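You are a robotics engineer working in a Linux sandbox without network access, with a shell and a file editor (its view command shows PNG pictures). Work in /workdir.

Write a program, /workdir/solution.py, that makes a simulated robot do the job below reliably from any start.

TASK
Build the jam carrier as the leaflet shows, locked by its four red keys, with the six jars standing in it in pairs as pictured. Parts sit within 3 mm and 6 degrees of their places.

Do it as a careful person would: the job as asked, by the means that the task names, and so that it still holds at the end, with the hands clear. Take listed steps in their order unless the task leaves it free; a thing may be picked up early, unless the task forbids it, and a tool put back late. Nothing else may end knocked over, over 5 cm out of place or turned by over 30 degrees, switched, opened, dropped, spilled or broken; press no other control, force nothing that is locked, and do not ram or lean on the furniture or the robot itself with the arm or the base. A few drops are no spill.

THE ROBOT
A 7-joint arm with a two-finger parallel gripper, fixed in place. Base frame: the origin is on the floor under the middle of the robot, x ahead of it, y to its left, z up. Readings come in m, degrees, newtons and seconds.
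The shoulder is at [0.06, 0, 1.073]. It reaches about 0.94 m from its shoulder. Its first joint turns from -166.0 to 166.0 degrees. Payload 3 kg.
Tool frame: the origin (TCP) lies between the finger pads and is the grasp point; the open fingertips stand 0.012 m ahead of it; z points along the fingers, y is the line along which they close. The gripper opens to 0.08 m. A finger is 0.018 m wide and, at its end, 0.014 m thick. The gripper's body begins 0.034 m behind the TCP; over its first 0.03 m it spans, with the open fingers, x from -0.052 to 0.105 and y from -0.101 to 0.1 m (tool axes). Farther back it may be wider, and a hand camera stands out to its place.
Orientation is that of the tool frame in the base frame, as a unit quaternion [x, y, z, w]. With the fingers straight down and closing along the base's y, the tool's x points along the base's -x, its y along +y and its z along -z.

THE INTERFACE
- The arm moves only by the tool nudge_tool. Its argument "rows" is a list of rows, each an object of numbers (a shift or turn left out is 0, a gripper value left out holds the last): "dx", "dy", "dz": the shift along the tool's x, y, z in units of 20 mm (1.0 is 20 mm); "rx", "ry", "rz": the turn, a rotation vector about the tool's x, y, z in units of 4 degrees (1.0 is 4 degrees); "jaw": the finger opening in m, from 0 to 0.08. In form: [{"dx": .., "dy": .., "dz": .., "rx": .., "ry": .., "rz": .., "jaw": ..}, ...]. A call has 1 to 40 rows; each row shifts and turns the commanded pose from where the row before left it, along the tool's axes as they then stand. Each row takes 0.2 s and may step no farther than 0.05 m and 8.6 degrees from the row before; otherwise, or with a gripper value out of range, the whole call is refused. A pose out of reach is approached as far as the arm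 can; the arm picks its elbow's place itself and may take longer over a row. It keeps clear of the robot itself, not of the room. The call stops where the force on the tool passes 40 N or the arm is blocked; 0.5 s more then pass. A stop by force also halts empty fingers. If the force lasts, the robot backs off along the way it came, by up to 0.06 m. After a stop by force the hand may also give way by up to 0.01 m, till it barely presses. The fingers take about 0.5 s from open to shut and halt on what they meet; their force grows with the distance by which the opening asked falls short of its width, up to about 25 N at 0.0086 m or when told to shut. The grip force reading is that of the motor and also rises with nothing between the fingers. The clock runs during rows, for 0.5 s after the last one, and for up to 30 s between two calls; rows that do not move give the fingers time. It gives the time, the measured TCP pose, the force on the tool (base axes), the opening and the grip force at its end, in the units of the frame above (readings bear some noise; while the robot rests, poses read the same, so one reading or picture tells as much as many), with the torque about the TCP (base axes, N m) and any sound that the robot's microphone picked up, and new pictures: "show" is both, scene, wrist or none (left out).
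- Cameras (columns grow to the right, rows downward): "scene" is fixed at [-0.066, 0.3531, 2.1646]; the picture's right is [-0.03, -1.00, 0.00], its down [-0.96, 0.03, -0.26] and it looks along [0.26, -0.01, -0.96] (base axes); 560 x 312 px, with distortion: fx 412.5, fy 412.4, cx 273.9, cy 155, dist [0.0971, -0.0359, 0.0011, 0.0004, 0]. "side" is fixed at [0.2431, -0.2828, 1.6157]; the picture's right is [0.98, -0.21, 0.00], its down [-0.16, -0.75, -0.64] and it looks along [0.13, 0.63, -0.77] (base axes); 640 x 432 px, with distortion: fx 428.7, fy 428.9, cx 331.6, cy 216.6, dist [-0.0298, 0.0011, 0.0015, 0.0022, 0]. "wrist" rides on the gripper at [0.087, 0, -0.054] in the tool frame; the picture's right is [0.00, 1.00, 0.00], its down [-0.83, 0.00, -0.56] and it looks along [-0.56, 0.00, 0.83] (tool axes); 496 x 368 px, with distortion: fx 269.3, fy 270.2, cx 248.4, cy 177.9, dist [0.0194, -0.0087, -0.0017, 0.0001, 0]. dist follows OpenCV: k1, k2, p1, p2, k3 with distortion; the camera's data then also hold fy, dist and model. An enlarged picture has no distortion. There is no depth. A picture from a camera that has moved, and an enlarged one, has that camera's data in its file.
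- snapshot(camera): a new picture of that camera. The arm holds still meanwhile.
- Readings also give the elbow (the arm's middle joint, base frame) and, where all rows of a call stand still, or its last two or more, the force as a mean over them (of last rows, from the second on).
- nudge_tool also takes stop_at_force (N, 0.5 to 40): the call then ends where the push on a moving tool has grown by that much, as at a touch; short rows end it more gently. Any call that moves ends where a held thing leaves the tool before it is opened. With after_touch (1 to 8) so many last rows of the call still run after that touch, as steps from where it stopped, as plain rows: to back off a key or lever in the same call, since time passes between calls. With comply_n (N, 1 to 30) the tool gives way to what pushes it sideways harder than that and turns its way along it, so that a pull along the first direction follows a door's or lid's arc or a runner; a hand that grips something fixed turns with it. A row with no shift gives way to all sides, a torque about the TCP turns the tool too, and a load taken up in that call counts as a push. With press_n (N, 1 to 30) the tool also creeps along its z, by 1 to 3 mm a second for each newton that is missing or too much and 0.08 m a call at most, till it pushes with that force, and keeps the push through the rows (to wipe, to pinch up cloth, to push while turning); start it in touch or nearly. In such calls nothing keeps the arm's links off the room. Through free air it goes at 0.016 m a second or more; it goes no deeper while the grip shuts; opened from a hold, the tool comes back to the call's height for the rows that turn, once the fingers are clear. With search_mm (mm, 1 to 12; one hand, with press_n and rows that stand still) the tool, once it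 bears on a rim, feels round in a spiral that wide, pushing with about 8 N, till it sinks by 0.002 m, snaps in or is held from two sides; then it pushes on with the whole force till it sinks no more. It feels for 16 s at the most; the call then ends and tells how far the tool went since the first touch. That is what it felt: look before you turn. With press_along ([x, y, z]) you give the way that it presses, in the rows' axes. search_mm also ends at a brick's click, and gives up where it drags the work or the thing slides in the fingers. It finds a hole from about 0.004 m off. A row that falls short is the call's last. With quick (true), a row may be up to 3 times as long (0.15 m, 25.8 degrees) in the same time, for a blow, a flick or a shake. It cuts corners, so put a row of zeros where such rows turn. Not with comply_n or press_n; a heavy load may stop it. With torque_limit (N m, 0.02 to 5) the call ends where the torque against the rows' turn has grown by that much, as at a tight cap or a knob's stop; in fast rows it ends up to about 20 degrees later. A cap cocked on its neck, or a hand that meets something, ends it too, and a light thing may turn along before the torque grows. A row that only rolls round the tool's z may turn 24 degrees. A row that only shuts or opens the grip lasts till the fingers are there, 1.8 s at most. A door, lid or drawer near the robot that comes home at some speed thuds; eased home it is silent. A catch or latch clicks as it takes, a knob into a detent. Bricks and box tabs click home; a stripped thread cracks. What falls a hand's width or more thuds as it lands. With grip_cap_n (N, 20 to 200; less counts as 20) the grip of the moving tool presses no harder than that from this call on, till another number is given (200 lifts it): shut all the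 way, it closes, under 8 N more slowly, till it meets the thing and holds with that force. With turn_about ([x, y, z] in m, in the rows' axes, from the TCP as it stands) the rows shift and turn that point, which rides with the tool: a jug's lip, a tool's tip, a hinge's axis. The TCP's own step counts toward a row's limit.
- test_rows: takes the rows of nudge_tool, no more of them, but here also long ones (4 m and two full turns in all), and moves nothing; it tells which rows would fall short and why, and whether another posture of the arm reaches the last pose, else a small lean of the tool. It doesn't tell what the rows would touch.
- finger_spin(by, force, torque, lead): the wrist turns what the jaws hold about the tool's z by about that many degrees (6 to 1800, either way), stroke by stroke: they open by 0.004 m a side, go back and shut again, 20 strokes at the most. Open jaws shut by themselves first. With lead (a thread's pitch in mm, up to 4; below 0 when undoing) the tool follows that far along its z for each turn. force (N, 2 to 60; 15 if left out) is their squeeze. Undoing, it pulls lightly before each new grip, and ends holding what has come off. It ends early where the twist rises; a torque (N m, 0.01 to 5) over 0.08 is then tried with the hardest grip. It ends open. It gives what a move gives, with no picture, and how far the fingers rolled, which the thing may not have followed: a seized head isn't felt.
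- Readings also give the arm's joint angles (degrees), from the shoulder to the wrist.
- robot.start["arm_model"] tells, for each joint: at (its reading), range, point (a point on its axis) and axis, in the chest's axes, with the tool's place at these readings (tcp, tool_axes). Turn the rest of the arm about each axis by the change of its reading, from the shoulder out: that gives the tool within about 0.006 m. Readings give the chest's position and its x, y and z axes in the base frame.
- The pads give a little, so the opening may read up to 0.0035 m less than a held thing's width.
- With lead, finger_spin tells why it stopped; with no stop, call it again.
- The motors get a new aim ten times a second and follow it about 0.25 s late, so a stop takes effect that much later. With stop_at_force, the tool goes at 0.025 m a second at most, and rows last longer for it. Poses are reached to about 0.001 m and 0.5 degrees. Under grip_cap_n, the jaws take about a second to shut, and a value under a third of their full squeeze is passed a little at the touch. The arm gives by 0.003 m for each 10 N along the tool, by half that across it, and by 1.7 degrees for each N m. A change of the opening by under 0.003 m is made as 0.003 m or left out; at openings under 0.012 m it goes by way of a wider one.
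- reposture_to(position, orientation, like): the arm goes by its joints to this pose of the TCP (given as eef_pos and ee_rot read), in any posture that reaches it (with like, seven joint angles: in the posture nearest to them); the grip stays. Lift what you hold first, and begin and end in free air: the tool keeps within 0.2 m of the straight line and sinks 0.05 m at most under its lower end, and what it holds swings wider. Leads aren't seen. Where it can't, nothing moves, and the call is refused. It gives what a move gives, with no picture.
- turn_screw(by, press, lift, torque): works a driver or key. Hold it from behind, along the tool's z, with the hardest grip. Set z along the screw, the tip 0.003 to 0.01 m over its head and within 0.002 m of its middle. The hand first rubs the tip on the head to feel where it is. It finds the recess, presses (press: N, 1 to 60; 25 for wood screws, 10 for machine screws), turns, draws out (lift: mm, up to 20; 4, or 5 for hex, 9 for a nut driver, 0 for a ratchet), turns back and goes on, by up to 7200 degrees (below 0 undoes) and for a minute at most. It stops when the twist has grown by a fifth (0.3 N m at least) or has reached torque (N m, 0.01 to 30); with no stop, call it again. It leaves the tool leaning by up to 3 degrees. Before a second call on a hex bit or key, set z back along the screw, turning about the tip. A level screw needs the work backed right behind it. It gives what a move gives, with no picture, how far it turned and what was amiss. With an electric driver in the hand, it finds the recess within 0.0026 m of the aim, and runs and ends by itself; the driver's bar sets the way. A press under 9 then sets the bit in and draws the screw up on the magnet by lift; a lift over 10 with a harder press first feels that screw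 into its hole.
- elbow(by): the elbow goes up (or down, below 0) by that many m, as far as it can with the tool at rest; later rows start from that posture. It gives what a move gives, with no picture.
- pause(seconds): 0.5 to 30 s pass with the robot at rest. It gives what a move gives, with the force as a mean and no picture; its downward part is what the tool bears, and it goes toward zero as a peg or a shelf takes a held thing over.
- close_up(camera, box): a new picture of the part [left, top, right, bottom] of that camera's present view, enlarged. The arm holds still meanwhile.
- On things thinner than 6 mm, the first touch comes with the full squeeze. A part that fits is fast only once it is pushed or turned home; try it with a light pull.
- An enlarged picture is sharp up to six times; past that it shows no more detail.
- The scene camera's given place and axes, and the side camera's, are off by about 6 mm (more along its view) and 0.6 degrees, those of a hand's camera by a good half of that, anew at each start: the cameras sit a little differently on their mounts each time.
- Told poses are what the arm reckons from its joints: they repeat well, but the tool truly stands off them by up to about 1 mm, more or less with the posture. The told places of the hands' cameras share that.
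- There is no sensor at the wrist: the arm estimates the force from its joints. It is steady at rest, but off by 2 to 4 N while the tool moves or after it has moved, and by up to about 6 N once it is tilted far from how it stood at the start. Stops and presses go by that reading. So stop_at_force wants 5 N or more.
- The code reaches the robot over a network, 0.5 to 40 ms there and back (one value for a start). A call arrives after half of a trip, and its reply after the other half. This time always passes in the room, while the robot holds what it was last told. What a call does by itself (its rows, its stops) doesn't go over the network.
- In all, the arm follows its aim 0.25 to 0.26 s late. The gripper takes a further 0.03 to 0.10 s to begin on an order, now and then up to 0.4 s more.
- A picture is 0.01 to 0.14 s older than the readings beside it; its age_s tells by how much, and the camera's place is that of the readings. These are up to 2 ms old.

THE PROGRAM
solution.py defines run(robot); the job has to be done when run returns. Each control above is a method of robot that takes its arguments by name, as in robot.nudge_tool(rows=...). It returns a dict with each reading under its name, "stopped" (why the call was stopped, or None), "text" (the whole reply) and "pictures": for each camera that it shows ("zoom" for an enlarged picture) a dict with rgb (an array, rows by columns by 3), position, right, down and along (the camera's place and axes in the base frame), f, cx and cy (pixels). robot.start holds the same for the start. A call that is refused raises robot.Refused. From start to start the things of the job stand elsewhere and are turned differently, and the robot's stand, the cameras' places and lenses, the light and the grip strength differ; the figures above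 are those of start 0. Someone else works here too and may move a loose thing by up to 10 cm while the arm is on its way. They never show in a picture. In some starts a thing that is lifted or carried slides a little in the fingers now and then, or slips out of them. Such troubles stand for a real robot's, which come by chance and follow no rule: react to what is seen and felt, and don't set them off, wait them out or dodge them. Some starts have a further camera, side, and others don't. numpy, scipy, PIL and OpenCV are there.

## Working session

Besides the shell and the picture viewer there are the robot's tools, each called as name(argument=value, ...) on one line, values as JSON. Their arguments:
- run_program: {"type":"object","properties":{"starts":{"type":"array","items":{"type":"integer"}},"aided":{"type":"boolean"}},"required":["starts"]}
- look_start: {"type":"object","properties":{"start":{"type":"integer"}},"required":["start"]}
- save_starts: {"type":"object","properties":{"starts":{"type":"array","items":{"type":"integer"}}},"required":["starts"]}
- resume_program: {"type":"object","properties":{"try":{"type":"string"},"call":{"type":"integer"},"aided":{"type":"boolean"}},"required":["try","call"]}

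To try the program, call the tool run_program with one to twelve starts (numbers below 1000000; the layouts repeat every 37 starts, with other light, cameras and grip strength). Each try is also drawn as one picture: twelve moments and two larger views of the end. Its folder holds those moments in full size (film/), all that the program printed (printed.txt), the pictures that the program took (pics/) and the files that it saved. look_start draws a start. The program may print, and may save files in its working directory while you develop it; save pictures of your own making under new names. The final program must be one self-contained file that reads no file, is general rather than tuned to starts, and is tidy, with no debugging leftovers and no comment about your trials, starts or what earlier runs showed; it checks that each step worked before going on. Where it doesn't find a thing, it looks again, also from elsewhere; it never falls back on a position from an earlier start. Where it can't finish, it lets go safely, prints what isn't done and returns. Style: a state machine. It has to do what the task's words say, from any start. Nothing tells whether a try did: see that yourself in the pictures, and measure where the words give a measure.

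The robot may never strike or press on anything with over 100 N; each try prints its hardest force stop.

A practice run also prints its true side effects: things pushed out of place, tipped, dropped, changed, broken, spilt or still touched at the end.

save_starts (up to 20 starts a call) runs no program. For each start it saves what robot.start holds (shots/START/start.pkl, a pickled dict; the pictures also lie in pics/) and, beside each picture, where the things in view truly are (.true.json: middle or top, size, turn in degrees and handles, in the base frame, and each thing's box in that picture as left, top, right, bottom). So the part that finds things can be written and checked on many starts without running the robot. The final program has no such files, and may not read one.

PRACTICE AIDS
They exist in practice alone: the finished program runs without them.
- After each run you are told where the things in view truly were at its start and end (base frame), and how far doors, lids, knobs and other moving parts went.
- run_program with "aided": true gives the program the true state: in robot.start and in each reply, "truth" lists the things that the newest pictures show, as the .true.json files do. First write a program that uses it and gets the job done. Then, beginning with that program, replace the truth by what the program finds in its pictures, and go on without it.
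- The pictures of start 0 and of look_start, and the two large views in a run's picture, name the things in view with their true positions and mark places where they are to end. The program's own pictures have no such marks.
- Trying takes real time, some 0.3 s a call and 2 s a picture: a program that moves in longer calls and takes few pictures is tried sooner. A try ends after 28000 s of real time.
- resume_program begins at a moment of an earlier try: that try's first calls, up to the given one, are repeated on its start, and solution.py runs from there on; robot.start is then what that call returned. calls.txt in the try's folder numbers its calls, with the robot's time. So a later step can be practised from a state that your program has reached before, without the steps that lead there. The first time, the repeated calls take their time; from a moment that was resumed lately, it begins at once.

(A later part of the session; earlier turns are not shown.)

```bash
cd /workdir && cat src/f_job.py
```

```text
# ---------------------------------------------------------------- the job

PATIENCE, MOST_TRIES = 8, 20
LIFT = 35.0
SLIDES = ('drag', *BAR_SHOVES)
AROUND = np.vstack([np.eye(3), -np.eye(3)])
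SIDEWAYS = ((-40, -65, -15, -95, -125), (40, 65, 15, 95, 125))


class Job:
    """The state machine. Each state is a method that returns the next state, or None at the end."""

    def __init__(self, robot):
        self.robot, self.arm = robot, Arm(robot)
        self.world = World(self.arm.kinematics.shoulder[2] - 333)
        self.planner = Planner(self.world, self.arm.kinematics)
        self.steps = leaflet_steps()
        self.may_drag = True
        self.move = self.held = self.last_look = None
        self.troubles, self.lost, self.tries = [], [], 0

    def run(self, state):
        while state:
            try:
                state = state()
            except Trouble as trouble:
                self.troubles.append(trouble)
                state = self.recover if len(self.troubles) < PATIENCE + 3 else self.give_up

    # ------------------------------------------------------------ moving

    @property
    def carried(self):
        return None if self.held is None else self.move.thing

    def go(self, *poses, **how):
        if not self.arm.move(*poses, **how):
            raise Trouble(f'the hand did not get through: {self.arm.stopped}')

    def travel(self, goal):
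        arm = self.arm
        load = self.carried and (self.carried.shape, self.held)
        route = self.planner.route(arm.aim, arm.joints, goal, max(arm.gap, arm.jaw), self.world.obstacles(self.carried), load)
        if route is None:
            raise Trouble('there is no clear way for the arm')
        if not arm.follow(route, goal):
            raise Trouble(f'the arm was stopped on its way: {arm.stopped}')

    def holding(self, T):
        """The tool's pose that brings the held part to a pose in the carrier."""
        return self.world.floor.pose @ T @ inv(self.held)

    def destination(self):
        return self.world.floor.pose @ self.move.entry if self.move.step else self.move.entry

    def in_carrier(self):
        """The held part's pose in the carrier."""
        return inv(self.world.floor.pose) @ self.arm.tool @ self.held

    def put(self, T, up=0.0, **how):
        self.go(self.holding(shifted(T, up * Z)), **how)

    def push(self, T, speed=15):
        """Moves the held part toward a pose in the carrier until it is there or meets something."""
        self.arm.move(self.holding(T), speed=speed, feel=8, free=False)
        self.check_grip()

    def wiggle(self, start, end, swings, strokes):
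        """Feeds the held part slowly from one pose to another while swinging it, so that it finds a narrow opening."""
        swings = itertools.cycle([sense * swing for swing in swings for sense in (1, -1)])
        self.put(start, speed=25, free=False)
        poses = [shifted(between(start, end, (k + 1) / (strokes + 1)), next(swings)) for k in range(strokes)] + [end]
        self.go(*map(self.holding, poses), speed=6.5, free=False)

    def check_grip(self):
        if self.arm.gap < self.move.width / 2:
            raise Trouble(f'the {self.move.thing.kind.name} is not in the fingers')

    # ------------------------------------------------------------ looking

    def outward(self, azimuth, reach):
        return np.r_[self.arm.kinematics.shoulder[:2], self.world.table] + reach * level(azimuth)

    def look_at(self, target, distance, turns, elevations=(56, 68), points=None, thing=None):
        """A picture of a place, from the direction that shows the thing best; turn 0 looks away from the robot."""
        ahead = heading(target - self.arm.kinematics.shoulder)
        tool = self.planner.view(target, distance, [ahead + turn for turn in turns], elevations, thing)
        if tool is None:
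            return []
        self.travel(tool)
        if not self.carried and self.arm.gap < 75:
            self.arm.open(80)
        return [self.arm.picture(points)]

    def look_round(self, target, distance, **how):
        return [picture for turns in SIDEWAYS for picture in self.look_at(target, distance, turns, **how)]

    def look_over_table(self, distance=530, turn=0):
        """Pictures of the whole table, and the middle of what they show."""
        scene = self.robot.start['pictures']['scene']
        eye, along = np.array(scene['position']) * 1000, np.array(scene['along'])
        ahead = heading(eye + along * (self.world.table - eye[2]) / along[2] - self.arm.kinematics.shoulder)
        return self.outward(ahead, 600), [picture for side, reach in ((44, 580), (22, 720), (0, 560), (-22, 720), (-44, 580))
                                          for picture in self.look_at(self.outward(ahead + side, reach), distance, (turn,), (70,))]

    def sight(self, thing, pictures, loose, turn=UPRIGHT):
        """Fits a thing that stands still, taking it to be within `loose` of where it is thought to be, or turned from there."""
        guess = thing.pose @ turn
        guess[2, 3] += thing.corners[:, 2].min() - apply(guess, thing.shape.corners)[:, 2].min()
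        yaw = 0.01 if thing.sight is LID else min(np.degrees(loose / thing.shape.radius), 2 * loose)
        return Fit(thing.sight, guess, pictures, (loose, loose, 0.8, 0.3, 0.3, yaw), thing.level_frame,
                   self.world.bodies(thing), thing.kind.colour)

    def see_carrier(self, pictures, slack, but=()):
        """Finds where the carrier stands now, leaving out some kinds of parts; the slack is along it and across it."""
        world = self.world
        parts = [t for t in world.built() if t.kind not in [*JARS, HANDLE_BAR, RED_KEY, *but]]
        guess = shift(*world.floor.pose[:2, 3], world.table) @ spin(Z, heading(world.floor.pose[:3, 0]))
        fit = Fit(Group([(t.shape, t.seat) for t in parts]), guess, pictures, (*slack, 0.7, 0.1, 0.1, slack[1] / 2),
                  guess, world.bodies(*parts))
        if fit.support < 0.3:
            raise Trouble('the carrier is not where it was', world.floor)
        world.place_carrier(fit.pose)

    def see_bar(self, pictures):
        """Finds how far along the bar hangs in the carrier; tells whether it is there."""
        bar = self.world.bar
        fits = [Fit(BAR, bar.pose, pictures, (along, 1, 1, 0.5, 0.5, 0.5), None, self.world.bodies(bar), HANDLE_BAR.colour)
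                for along in (3, 25)]
        fit = max(fits, key=lambda f: f.support - 0.02 * fits.index(f))
        if fit.support > 0.45:
            self.world.note(bar, fit.pose)
        return fit.support > 0.45

    def see_held(self, picture):
        """Finds how the part sits in the fingers, where it can shift and pivot; tells whether it is seen there."""
        thing, tool = self.move.thing, self.arm.tool
        fits = []
        for shifts, pivot in ((1, 1), (5, 6), (12, 20)):
            if not fits or fits[-1].support < 0.65:
                fits.append(Fit(thing.sight, tool @ self.held, [picture], (shifts, 0.2, shifts, 0.2, pivot, 0.2), tool,
                                self.world.bodies(thing), None if thing.kind in JARS else thing.kind.colour))
        fit = max(fits, key=lambda f: f.support - 0.1 * fits.index(f))
        if fit.support > 0.42:
            self.held, thing.pose = inv(tool) @ fit.pose, fit.pose
        return fit.support > 0.42

    def observe(self, *places, slack=(1.5, 1.5)):
        """Measures the held part and the carrier in one picture that shows the part and these points of the carrier."""
        self.check_grip()
        part = apply(self.in_carrier(), self.move.thing.shape.corners)
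        picture = self.arm.picture(apply(self.world.floor.pose, np.vstack([part, *places])))
        if not self.see_held(picture):
            raise Trouble(f'the {self.move.thing.kind.name} is not to be seen in the fingers')
        self.see_carrier([picture], slack)
        return picture

    def expect(self, T, within, points=None):
        """Checks that the held part, or these points of it, have got to a pose in the carrier."""
        points = self.move.thing.shape.corners if points is None else points
        if np.linalg.norm(apply(self.in_carrier(), points) - apply(T, points), axis=1).max() > within:
            raise Trouble(f'the {self.move.thing.kind.name} does not go in')

    def watch(self, pictures):
        """Checks that the loose things in view are where they were."""
        for thing in self.planner.movable():
            seen = np.concatenate([[]] + [picture.coloured(thing.sight, thing.pose, thing.kind.colour, self.world.bodies(thing))
                                          for picture in pictures])
            if len(seen) > 25 and seen.mean() < 0.25:
                raise Trouble(f'the {thing.kind.name} is not where it was', thing)

    def study(self, thing):
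        """Finds from close by how a thing stands or lies."""
        world, middle, size = self.world, thing.middle, thing.shape.radius
        block = world.of(KEY_BLOCK)[0].pose
        for x in BLOCK_HOLES if thing.kind is RED_KEY and middle[2] < world.table + 28 else ():
            if np.linalg.norm((apply(block, (x, 0, 0)) - middle)[:2]) < 14:
                thing.pose = block @ shift(x, 0, 4)
                return
        pictures = self.look_round(middle, 230 + size, elevations=(48, 58, 70), points=middle + (size + 10) * AROUND, thing=thing)
        T = recognise(thing.kind, pictures, world.known(thing), np.r_[middle[:2], world.table], 25, fallen=True) if pictures else None
        if T is not None:
            thing.pose = T

    # ------------------------------------------------------------ states: finding and fetching

    def survey(self):
        """Looks over the table, calibrates the hand camera and finds everything."""
        world, arm = self.world, self.arm
        world.things.clear()
        again = len(self.troubles)
        middle, pictures = self.look_over_table(530 - 25 * (again % 3), 25 * ((again + 1) % 3 - 1))
        arm.grey = table_grey(pictures)
        for picture in pictures:
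            picture.grey, picture.camera = arm.grey, picture.tool @ CAMERA
        floor = recognise(CARRIER_FLOOR, pictures, [], middle, 650)
        if floor is None:
            raise Trouble('the floor is not to be seen')
        for turn, elevation in ((-70, 66), (0, 60), (70, 66)):
            pictures += self.look_at(floor[:3, 3], 400, (turn, 0.7 * turn), (elevation, 76))
        arm.mount, floor = calibrate(pictures, floor)
        world.table = middle[2] = floor[2, 3]
        for picture in pictures:
            picture.camera = picture.tool @ arm.mount
        world.add(CARRIER_FLOOR, floor)
        for kind in KINDS:
            while len(world.of(kind)) < kind.count:
                behind = self.outward(heading(middle - arm.kinematics.shoulder), 870)
                T = recognise(kind, pictures, world.known(), *((behind, 300) if kind is STANDING_LEAFLET else (middle, 650)))
                if T is None:
                    raise Trouble(f'the {kind.name} is not to be seen')
                world.add(kind, T)
        for key in world.of(RED_KEY):
            self.study(key)
        world.outline = ConvexHull(np.vstack([t.corners[:, :2] for t in world.things])).equations
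        self.troubles.clear()
        return self.choose

    def due(self):
        """The next step. The bar's steps go by where it is, so that it is taken up again if it shifts."""
        listed = self.steps[0] if self.steps else None
        if listed and listed.method != 'pin_bar':
            return listed
        if self.world.bar.seat is None:
            return THREAD_BAR
        off = abs(apply(self.world.bar.seat, BAR.middle)[0])
        return PUSH_BAR if off > 25 else CENTRE_BAR if off > (3 if listed else 1) + 0.2 * self.tries else listed

    def choose(self):
        self.tries += 1
        if self.tries > MOST_TRIES:
            self.troubles.append(Trouble('moving things about leads nowhere'))
        if len(self.troubles) >= PATIENCE or self.tries > MOST_TRIES:
            return self.give_up
        step = self.due()
        if step is None:
            return self.inspect
        self.move = self.planner.next_move(step, self.may_drag)
        if self.move is None:
            self.lost += [t for t in self.world.of(step.kind) if t.seat is None]
            raise Trouble(f'no way is found to bring the {step.kind.name} to its place')
        self.world.note(self.move.thing, self.move.thing.pose @ self.move.turn)
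        return self.locate

    def locate(self):
        """Comes down over the thing, looking twice on the way."""
        arm, move, thing = self.arm, self.move, self.move.thing
        arm.jaw = move.width + JAW_ROOM
        self.travel(shifted(thing.pose @ move.hold, HOVER * Z))
        self.watch([arm.picture()])
        pictures = []
        for height, loose in ((35, 5), (25, 1.5)):
            pictures.append(arm.picture(np.vstack([thing.corners + d for d in 2 * loose * AROUND])))
            fit = self.sight(thing, pictures, loose)
            other = fit if thing.kind.double is None else self.sight(thing, pictures, loose, thing.kind.double)
            if other.support > max(fit.support + 0.1, 0.55):
                thing.pose = other.pose
                raise Trouble(f'the {thing.kind.name} is turned another way than it seemed')
            if fit.latest < 0.35:
                raise Trouble(f'the {thing.kind.name} is not where it was', thing)
            thing.pose = fit.pose
            self.go(shifted(thing.pose @ move.hold, height * Z), speed=4 * height)
        return self.grip

    def grip(self):
        arm, move, thing = self.arm, self.move, self.move.thing
        goal = thing.pose @ move.hold
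        if thing.corners[:, 2].max() < self.world.table + 12:
            arm.move(shifted(goal, -4 * Z), speed=15, feel=6, free=False)
            self.go(shifted(arm.tool, 0.5 * Z), free=False)
        else:
            arm.move(goal, speed=25, feel=10)
        if apart(arm.tool, goal)[0] > 3.5:
            raise Trouble(f'the fingers met something on their way to the {thing.kind.name}', thing)
        arm.open(0)
        if abs(arm.gap - move.width + 0.7) > 1.5 + 0.06 * move.width:
            raise Trouble(f'the fingers have not got the {thing.kind.name}', thing)
        off = six_of(inv(arm.tool) @ thing.pose @ move.hold) * (1, 0, 1, 0, 1, 0)
        self.held = motion(off) @ inv(move.hold)
        if move.method == 'slide_on':
            seat, entry = min(move.step.goals, key=lambda goal: apart(goal[0], self.in_carrier())[1])
            if np.less(apart(seat, self.in_carrier()), (38, 15)).all():
                move.seat, move.entry = seat, entry
                return self.slide_home
        return getattr(self, move.method) if move.method in SLIDES else self.lift

    def lift(self):
        self.go(shifted(self.arm.aim, LIFT * Z), speed=50)
        self.check_grip()
        return self.carry

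    def carry(self):
< truncated lines 295-373 >
... tenon."""
        arm, move, floor = self.arm, self.move, self.world.floor
        outward = unit(move.entry[:3, 3] - move.seat[:3, 3])
        near = apply(move.seat, END.corners[END.corners[:, 2] < 30]), apply(move.entry, END.corners)
        standing = self.in_carrier()
        self.held = inv(arm.tool) @ floor.pose @ shift(*standing[:2, 3]) @ spin(Z, heading(standing[:3, 0]))
        height = arm.tool[2, 3] - 0.3

        def slide(out, **how):
            now = self.in_carrier()
            goal = shift(*(move.seat[:3, 3] + out * outward)) @ spin(Z, heading(move.seat[:3, 0]) - heading(now[:3, 0]))
            tool = floor.pose @ goal @ shift(*-now[:2, 3]) @ inv(floor.pose) @ arm.tool
            arm.move(shifted(tool, (height - tool[2, 3]) * Z), free=False, speed=20, **how)

        self.observe(*near)
        slide(40)
        for out, within in ((24, 6), (-4, 3.5)):
            slide(out, feel=8)
            self.observe(*near, slack=(5, 1.5))
            self.expect(shifted(move.seat, max(out, 0) * outward), within, [(-24, 0, 18), (24, 0, 18)])
        return self.release

    def drop_key(self):
        """Slides a key down the end's face into the tenon; pushing it against that face also closes the joint."""
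        seat = self.move.seat
        outward = unit(seat[:3, 3] * (1, 1, 0))
        hole = apply(seat, box(-20, 20, -28, 28, 10, 20).corners)
        tipped = pose(None, seat[:3, 3]) @ spin(np.cross(Z, outward), 2) @ pose(seat[:3, :3])
        for up in (45, 27):
            self.put(shifted(tipped, 4 * outward), up, speed=2 * up)
            self.observe(hole, slack=(0.3, 1.5))
        flush = shifted(tipped, -3 * outward)
        self.put(flush, 22.5, speed=12, free=False)
        self.wiggle(shifted(flush, 21 * Z), shifted(flush, 16.5 * Z - 1.5 * outward), [1.2 * Y], 6)
        self.push(shifted(seat, 4 * Z - 4.5 * outward))
        self.expect(shifted(seat, 4 * Z - 4.5 * outward), 3)
        return self.release

    def lower_in(self, narrows):
        """Lowers the held part to its entry, wiggling it through each narrow: the height, and the ways to swing."""
        move = self.move
        seat = apply(move.seat, move.thing.shape.corners)
        self.observe(seat)
        self.put(move.seat, narrows[0][0] + 12, speed=70)
        self.observe(seat)
        for height, swings in narrows:
            self.wiggle(shifted(move.seat, (height + 1) * Z), shifted(move.seat, (height - 4.5) * Z), swings, 4 + 2 * len(swings))
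        self.push(move.entry)
        self.observe(seat, slack=(0.4, 0.4))
        self.expect(move.entry, 4)
        return self.release

    def hang_side(self):
        self.observe(apply(self.move.seat, SIDE.corners))
        self.put(self.move.seat, 55, speed=100)
        return self.lower_in([(23, [1.2 * X, 1.1 * Y])])

    def set_divider(self):
        return self.lower_in([(6, [1.1 * Y])])

    def cross_divider(self):
        return self.lower_in([(46, [1.3 * Y]), (18, [1.1 * X])])

    def stand_jar(self):
        seat = self.move.seat
        cell = apply(seat, box(-45, 45, -45, 45, 0, 46).corners)
        self.observe(cell)
        self.put(seat, 56, speed=80)
        self.observe(cell)
        self.push(seat, speed=25)
        self.expect(seat, 4)
        return self.release

    def thread_bar(self):
        """Feeds the bar through the first end until it lies balanced there."""
        move = self.move
        hole = apply(move.seat, box(-8, 8, -25, 25, -15, 31).corners)
        for up in (25, 0):
            self.put(move.entry, up, speed=80)
            self.observe(hole)
        self.wiggle(move.seat @ shift(-134), move.seat @ shift(-125), [1.5 * Z], 10)
        self.push(move.seat @ shift(-110))
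        self.observe(hole, slack=(4, 1.5))
        self.expect(move.seat @ shift(-110), 5)
        self.push(move.seat @ shift(2), speed=25)
        self.expect(move.seat @ shift(2), 4)
        return self.release

    def push_bar(self):
        """Feeds the bar on through the second end."""
        seat = self.move.seat
        self.put(seat @ shift(min((inv(seat) @ self.in_carrier())[0, 3] + 5, -46)), speed=15, free=False)
        self.put(seat @ shift(-46), speed=25, free=False)
        self.observe(apply(seat, box(85, 105, -25, 25, -15, 31).corners))
        self.wiggle(seat @ shift(-39), seat @ shift(-30), [1.5 * Z], 10)
        self.push(seat @ shift(3.5))
        self.expect(seat @ shift(3.5), 4)
        return self.rock_bar(self.holding(seat), seat[:3, 0])

    def centre_bar(self):
        off = apply(self.move.thing.seat, BAR.middle)[0]
        return self.rock_bar(shifted(self.arm.aim, -off * self.world.floor.pose[:3, 0]), np.sign(off) * X)

    def rock_bar(self, tool, side):
        """Brings the bar to rest from one side with a few strokes to and fro, which leave both ends upright."""
        for swing in (-2, 1.3, 0):
            self.go(shifted(tool, swing * self.world.floor.pose[:3, :3] @ side), speed=10, free=False)
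        return self.release

    def pin_bar(self):
        """Sets a key into the bar's hole and draws the bar to the middle with it."""
        world, seat, bar = self.world, self.move.seat, self.world.bar
        hole = apply(seat, box(-22, 22, -25, 25, 4, 35).corners)
        for up in (48, 28):
            self.put(shifted(seat, 5 * unit(seat[:3, 3] * (1, 1, 0))), up, speed=2 * up)
            picture = self.observe(hole, slack=(0.3, 1))
            fit = Fit(BAR, bar.pose, [picture], (1.2, 0.5, 1.5, 0.3, 0.1, 0.2), None, world.bodies(bar), HANDLE_BAR.colour)
            bar.pose, bar.seat = fit.pose, inv(world.floor.pose) @ fit.pose
        goal = pose(seat[:3, :3], min(apply(bar.seat, [(-108.5, 0, -4), (108.5, 0, -4)]),
                                      key=lambda point: np.linalg.norm(point - seat[:3, 3])))
        self.wiggle(shifted(goal, 21 * Z), shifted(goal, 14.5 * Z), [1.2 * Y, 1.3 * X], 12)
        self.push(shifted(goal, 11 * Z))
        self.expect(shifted(goal, 11 * Z), 3)
        self.push(shifted(seat, 3 * Z))
        self.expect(shifted(seat, 3 * Z), 2.5)
        return self.release

    # ------------------------------------------------------------ states: checking and mending

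    def let_go(self, room=5):
        arm, thing = self.arm, self.move.thing
        self.world.note(thing, arm.tool @ self.held)
        self.held = None
        arm.open(self.move.width + room)

    def release(self):
        self.let_go(5 if self.move.step else 10)
        return self.withdraw

    def withdraw(self):
        arm = self.arm
        self.go(shifted(arm.aim, 25 * Z), speed=40)
        self.last_look = arm.picture(np.vstack([self.move.thing.corners + 20 * d for d in AROUND]))
        self.go(shifted(arm.aim, (HOVER - 25) * Z - arm.aim[:3, 2] * (8, 8, 0)))
        return self.verify

    def verify(self):
        """Looks whether the thing has stayed where it was put."""
        world, move, thing = self.world, self.move, self.move.thing
        if move.step is None and thing is not world.floor:
            thing.pose = move.entry
            fit = self.sight(thing, [self.last_look], 3)
            if fit.support < 0.35:
                raise Trouble(f'the {thing.kind.name} has not stayed where it was put', thing)
            thing.pose = fit.pose
            return self.choose
        self.may_drag = False
        if move.step:
            world.note(thing, world.floor.pose @ move.seat)
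        pictures = self.look_round(thing.middle, 300, thing=thing)
        self.see_carrier(pictures + [self.last_look], (6, 3), but=[CARRIER_END])
        if move.step and thing is not world.bar:
            fit = self.measure(thing, move.seat, pictures + [self.last_look] * (thing.kind is not CARRIER_END or not pictures))
            thing.pose = fit.pose
            if not self.seated(thing, move.seat, fit, move.step.within):
                raise Trouble(f'the {thing.kind.name} is not in its place', thing if fit.support < 0.35 else None)
            self.count_in(move)
        if world.bar.seat is not None and not self.see_bar(pictures):
            raise Trouble('the bar is not in its place', world.bar)
        self.troubles.clear()
        self.watch(pictures)
        return self.choose

    def count_in(self, move):
        """Notes that a step is done."""
        move.thing.seat = move.seat
        self.world.place_carrier(self.world.floor.pose)
        self.steps.remove(move.step)
        self.troubles, self.tries = [], 0

    def measure(self, thing, seat, pictures):
        """Fits a part at or above its seat."""
        fits = []
        for up, loose in ((0, 1.5), (0, 5), (15, 7)):
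            if not fits or fits[-1].support < 0.55:
                turn = min(np.degrees(loose / thing.shape.radius), 1.5 * loose)
                fits.append(Fit(thing.kind.sight, self.world.floor.pose @ shifted(seat, up * Z), pictures,
                                (loose, loose, loose, turn, turn, 0.01 if thing.kind in JARS else turn), None,
                                self.world.bodies(thing), thing.kind.colour))
        return max(fits, key=lambda f: f.support - 0.1 * fits.index(f))

    def seated(self, thing, seat, fit, within):
        middle = shift(*thing.shape.middle)
        off = six_of(inv(self.world.floor.pose @ seat @ middle) @ fit.pose @ middle)
        return fit.support > 0.35 and np.hypot(*off[:2]) < within and -5 < off[2] < 3 and np.linalg.norm(off[3:]) < 2 * within

    def inspect(self):
        """Looks at the finished carrier from both sides and tells what is amiss."""
        world = self.world
        middle = apply(world.floor.pose, (0, 0, 80))
        ahead = heading(middle - self.arm.kinematics.shoulder)
        pictures = []
        for side in (-125, -55, 55, 125):
            turn = heading(world.floor.pose[:3, 0]) + side - ahead
            pictures += self.look_at(middle, 340, (turn, turn - 15, turn + 15), (50, 62, 74, 86))
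        self.see_carrier(pictures, (4, 3), but=[CARRIER_END])
        if self.see_bar(pictures) and self.due():
            return self.choose
        for thing in world.built():
            fit = self.measure(thing, thing.seat, pictures)
            if fit.seen > 30 and not self.seated(thing, thing.seat, fit, 5):
                print(f'The {thing.kind.name} does not look as if it is in its place.')
        return None

    def back_off(self):
        """Draws the hand out of where it is, with the part if it still has it."""
        arm, move = self.arm, self.move
        if self.carried and arm.gap < move.width / 2:
            self.lost.append(self.carried)
            self.let_go()
        elif self.carried and move.method in SLIDES:
            self.let_go()
        elif self.carried and move.step:
            back = (move.entry[:3, 3] - move.seat[:3, 3]) * (1, 1, 0)
            way = (move.entry[:3, 3] - self.in_carrier()[:3, 3]) @ unit(back)
            if 0 < way < np.linalg.norm(back) + 10 and arm.tool[2, 3] < self.holding(move.entry)[2, 3] + 10:
                arm.move(shifted(arm.tool, way * self.world.floor.pose[:3, :3] @ unit(back)), speed=25, free=False)
        elif not self.carried and move and arm.jaw == 0:
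            arm.open(max(arm.gap + 6, move.width + JAW_ROOM))
        rise = np.clip(self.world.table + 230 - arm.tool[2, 3], 30, HOVER)
        arm.move(shifted(arm.tool, 25 * Z), speed=30, free=False)
        arm.move(shifted(arm.tool, (rise - 25) * Z - arm.tool[:3, 2] * (8, 8, 0)), speed=100)

    def recover(self):
        if self.troubles[-1].lost:
            self.lost.append(self.troubles[-1].lost)
        if self.move and self.move.method == 'pin_bar' and self.carried and self.arm.gap > 8:
            self.lost.append(self.world.bar)
        self.back_off()
        return self.resume

    def resume(self):
        """Takes up the job again where it can; a part that keeps giving trouble is put down to be taken anew."""
        if self.world.outline is None:
            return self.survey
        outdated = self.carried and self.move.step and self.move.step is not self.due()
        if outdated or self.carried and (len(self.troubles) % 3 == 0 or len(self.troubles) >= PATIENCE):
            return self.put_away
        if self.lost:
            return self.search
        self.see_carrier(self.look_round(self.world.floor.middle, 340), (8, 5))
        return self.carry if self.carried else self.choose

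    def put_away(self):
        move = self.planner.park(self.carried, [Hold(0, inv(self.held), self.move.width)])
        if move is None:
            raise Trouble(f'there is no place to put the {self.carried.kind.name} down')
        self.move = move
        return self.bring

    def search(self):
        """Looks for a thing that has been moved or has fallen: first near where it was, then all over the table."""
        world, move, thing = self.world, self.move, self.lost[0]
        place = np.r_[thing.middle[:2], world.table]
        distance = 400 - 45 * (len(self.troubles) % 3)
        pictures = self.look_round(place, distance, elevations=(58, 72)) + self.look_at(place, distance, (0, 30, -30), (80,))
        self.lost = [t for t in self.lost if t is not thing]
        if thing is world.bar and thing.seat is not None and self.see_bar(pictures):
            return self.resume
        if move and move.step in self.steps and move.thing is thing:
            fit = self.measure(thing, move.seat, pictures)
            if fit.support > 0.55 and fit.seen > 20 and self.seated(thing, move.seat, fit, move.step.within):
                self.count_in(move)
                return self.resume
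        T = recognise(thing.kind, pictures, world.known(thing), place, 200, fallen=True) if pictures else None
        if T is None:
            middle, more = self.look_over_table()
            T = recognise(thing.kind, pictures + more, world.known(thing), middle, 650, fallen=True)
        if T is None:
            raise Trouble(f'the {thing.kind.name} is not to be found', thing)
        if thing is world.floor:
            world.place_carrier(min((T @ turn for turn in BOTH_WAYS), key=lambda found: apart(found, thing.pose)[1]))
        else:
            thing.pose, thing.seat = T, None
            self.study(thing)
            world.note(thing, thing.pose)
        self.watch(pictures)
        return self.resume

    def give_up(self):
        """Sets down what is in the hand, lifts the hand and tells what is left to do."""
        arm = self.arm
        if self.carried:
            arm.move(shifted(arm.tool, (self.world.table - arm.tool[2, 3]) * Z), speed=25, feel=8, free=False)
            self.let_go(10)
        self.back_off()
        left = [step.kind.name for step in self.steps]
        if len(left) > 2 or self.due() in (THREAD_BAR, PUSH_BAR, CENTRE_BAR):
            left.append(HANDLE_BAR.name)
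        print(f'Stopped because {self.troubles[-1]}. Not done:', ', '.join(left) or 'the last look')
        return None


def run(robot):
    job = Job(robot)
    job.run(job.survey)
```

```bash
cd /workdir && sed -n 290,378p src/f_job.py
```

```text
        self.go(shifted(self.arm.aim, LIFT * Z), speed=50)
        self.check_grip()
        return self.carry

    def carry(self):
        """Looks at the part in the fingers; one that has slid too far there is put down to be taken anew."""
        move = self.move
        seen = self.see_held(self.arm.picture(apply(self.arm.tool @ self.held, move.thing.shape.corners)))
        room = self.world.obstacles(move.thing).clearance(self.destination() @ inv(self.held), move.width)
        return self.bring if room > -1.5 and (seen or move.step is None) else self.put_away

    def bring(self):
        move = self.move
        hovers = [self.destination() @ T @ inv(self.held) for T in move.step.hovers] if move.step \
            else [shifted(move.entry @ inv(self.held), 45 * Z)]
        self.travel(hovers[self.arm.kinematics.solve(hovers)[1].argmax()])
        return getattr(self, move.method)

    # ------------------------------------------------------------ states: placing

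    def drag(self):
        """Slides the floor over the table to the site."""
        world = self.world
        to_hand = inv(world.floor.pose) @ self.arm.aim
        self.go(*[T @ to_hand for T in self.planner.drag_path(self.move.entry)[1:]], speed=50)
        self.may_drag = False
        return self.release

    def set_down(self):
        arm, thing = self.arm, self.move.thing
        seen = self.see_held(arm.picture(apply(arm.tool @ self.held, thing.shape.corners)))
        tool = self.move.entry @ inv(self.held)
        self.go(shifted(tool, (12 if seen else 40) * Z), speed=80)
        arm.move(shifted(tool, -0.5 * Z), speed=12, feel=8, free=False)
        self.check_grip()
        return self.roll_over if thing.kind is HANDLE_BAR and abs(self.move.entry[2, 2]) < 0.5 else self.release

    def roll_over(self):
        """Tips the bar from its side onto its face, with one fingertip that follows its upper edge."""
        arm, move = self.arm, self.move
        self.let_go(24)
        start, obstacles = shifted(arm.tool, (self.world.table + 26.5 - arm.tool[2, 3]) * Z), self.world.obstacles(move.thing)
        across = unit(np.cross(Z, move.entry[:3, 0]))
        way = max(across, -across, key=lambda side: obstacles.clearance(shifted(start, 35 * side), arm.gap))
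        touch = shifted(start, ((arm.gap - move.width) / 2 + 1) * way)
        self.go(start, speed=25)
        self.go(*[shifted(touch, far * way + up * Z) for far, up in ((0, 0), (4.5, 3.6), (10, 6), (16, 6.8), (20, 6.8))], speed=12)
        edge = shift(*move.thing.middle[:2], self.world.table) @ shift(*8 * way)
        move.entry = move.thing.pose = edge @ spin(np.cross(Z, way), 90) @ inv(edge) @ move.entry
        return self.withdraw

    def slot_in(self):
        """Stands a plate in a slot of its rack."""
        move, rack, floor = self.move, self.world.of(RACK_OF_SIDES)[0], self.world.floor
        in_rack, pictures = inv(rack.pose) @ move.entry, []
        for up in (45, 25):
            self.put(inv(floor.pose) @ rack.pose @ in_rack, up, speed=2 * up)
            pictures.append(self.arm.picture())
            self.see_held(pictures[-1])
            pictures[-1].in_front.append((move.thing.shape, move.thing.pose))
            fit = self.sight(rack, pictures, 1.5)
            if fit.support > 0.4:
                rack.pose = fit.pose
        move.entry = rack.pose @ in_rack
        place, across = inv(floor.pose) @ move.entry, rack.pose[:3, 1] @ floor.pose[:3, :3]
        self.wiggle(shifted(place, 16 * Z), shifted(place, 9.5 * Z), [1.2 * across, 2.4 * across], 12)
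        self.push(place)
        self.see_held(self.arm.picture())
        self.expect(place, 5)
        return self.release

    def slide_on(self):
        """Stands an end on the table before the tenon and takes it anew as it stands."""
        arm, move = self.arm, self.move
        self.observe(apply(move.seat, END.corners), apply(move.entry, END.corners))
        self.put(move.entry, 5, speed=60)
        self.put(move.entry, -1, speed=10, free=False)
        arm.open(move.width + 5)
        self.go(arm.tool)
        arm.open(0)
        return self.slide_home

    def slide_home(self):
        """Slides an end over the table onto the tenon."""
        arm, move, floor = self.arm, self.move, self.world.floor
        outward = unit(move.entry[:3, 3] - move.seat[:3, 3])
        near = apply(move.seat, END.corners[END.corners[:, 2] < 30]), apply(move.entry, END.corners)
        standing = self.in_carrier()
        self.held = inv(arm.tool) @ floor.pose @ shift(*standing[:2, 3]) @ spin(Z, heading(standing[:3, 0]))
```

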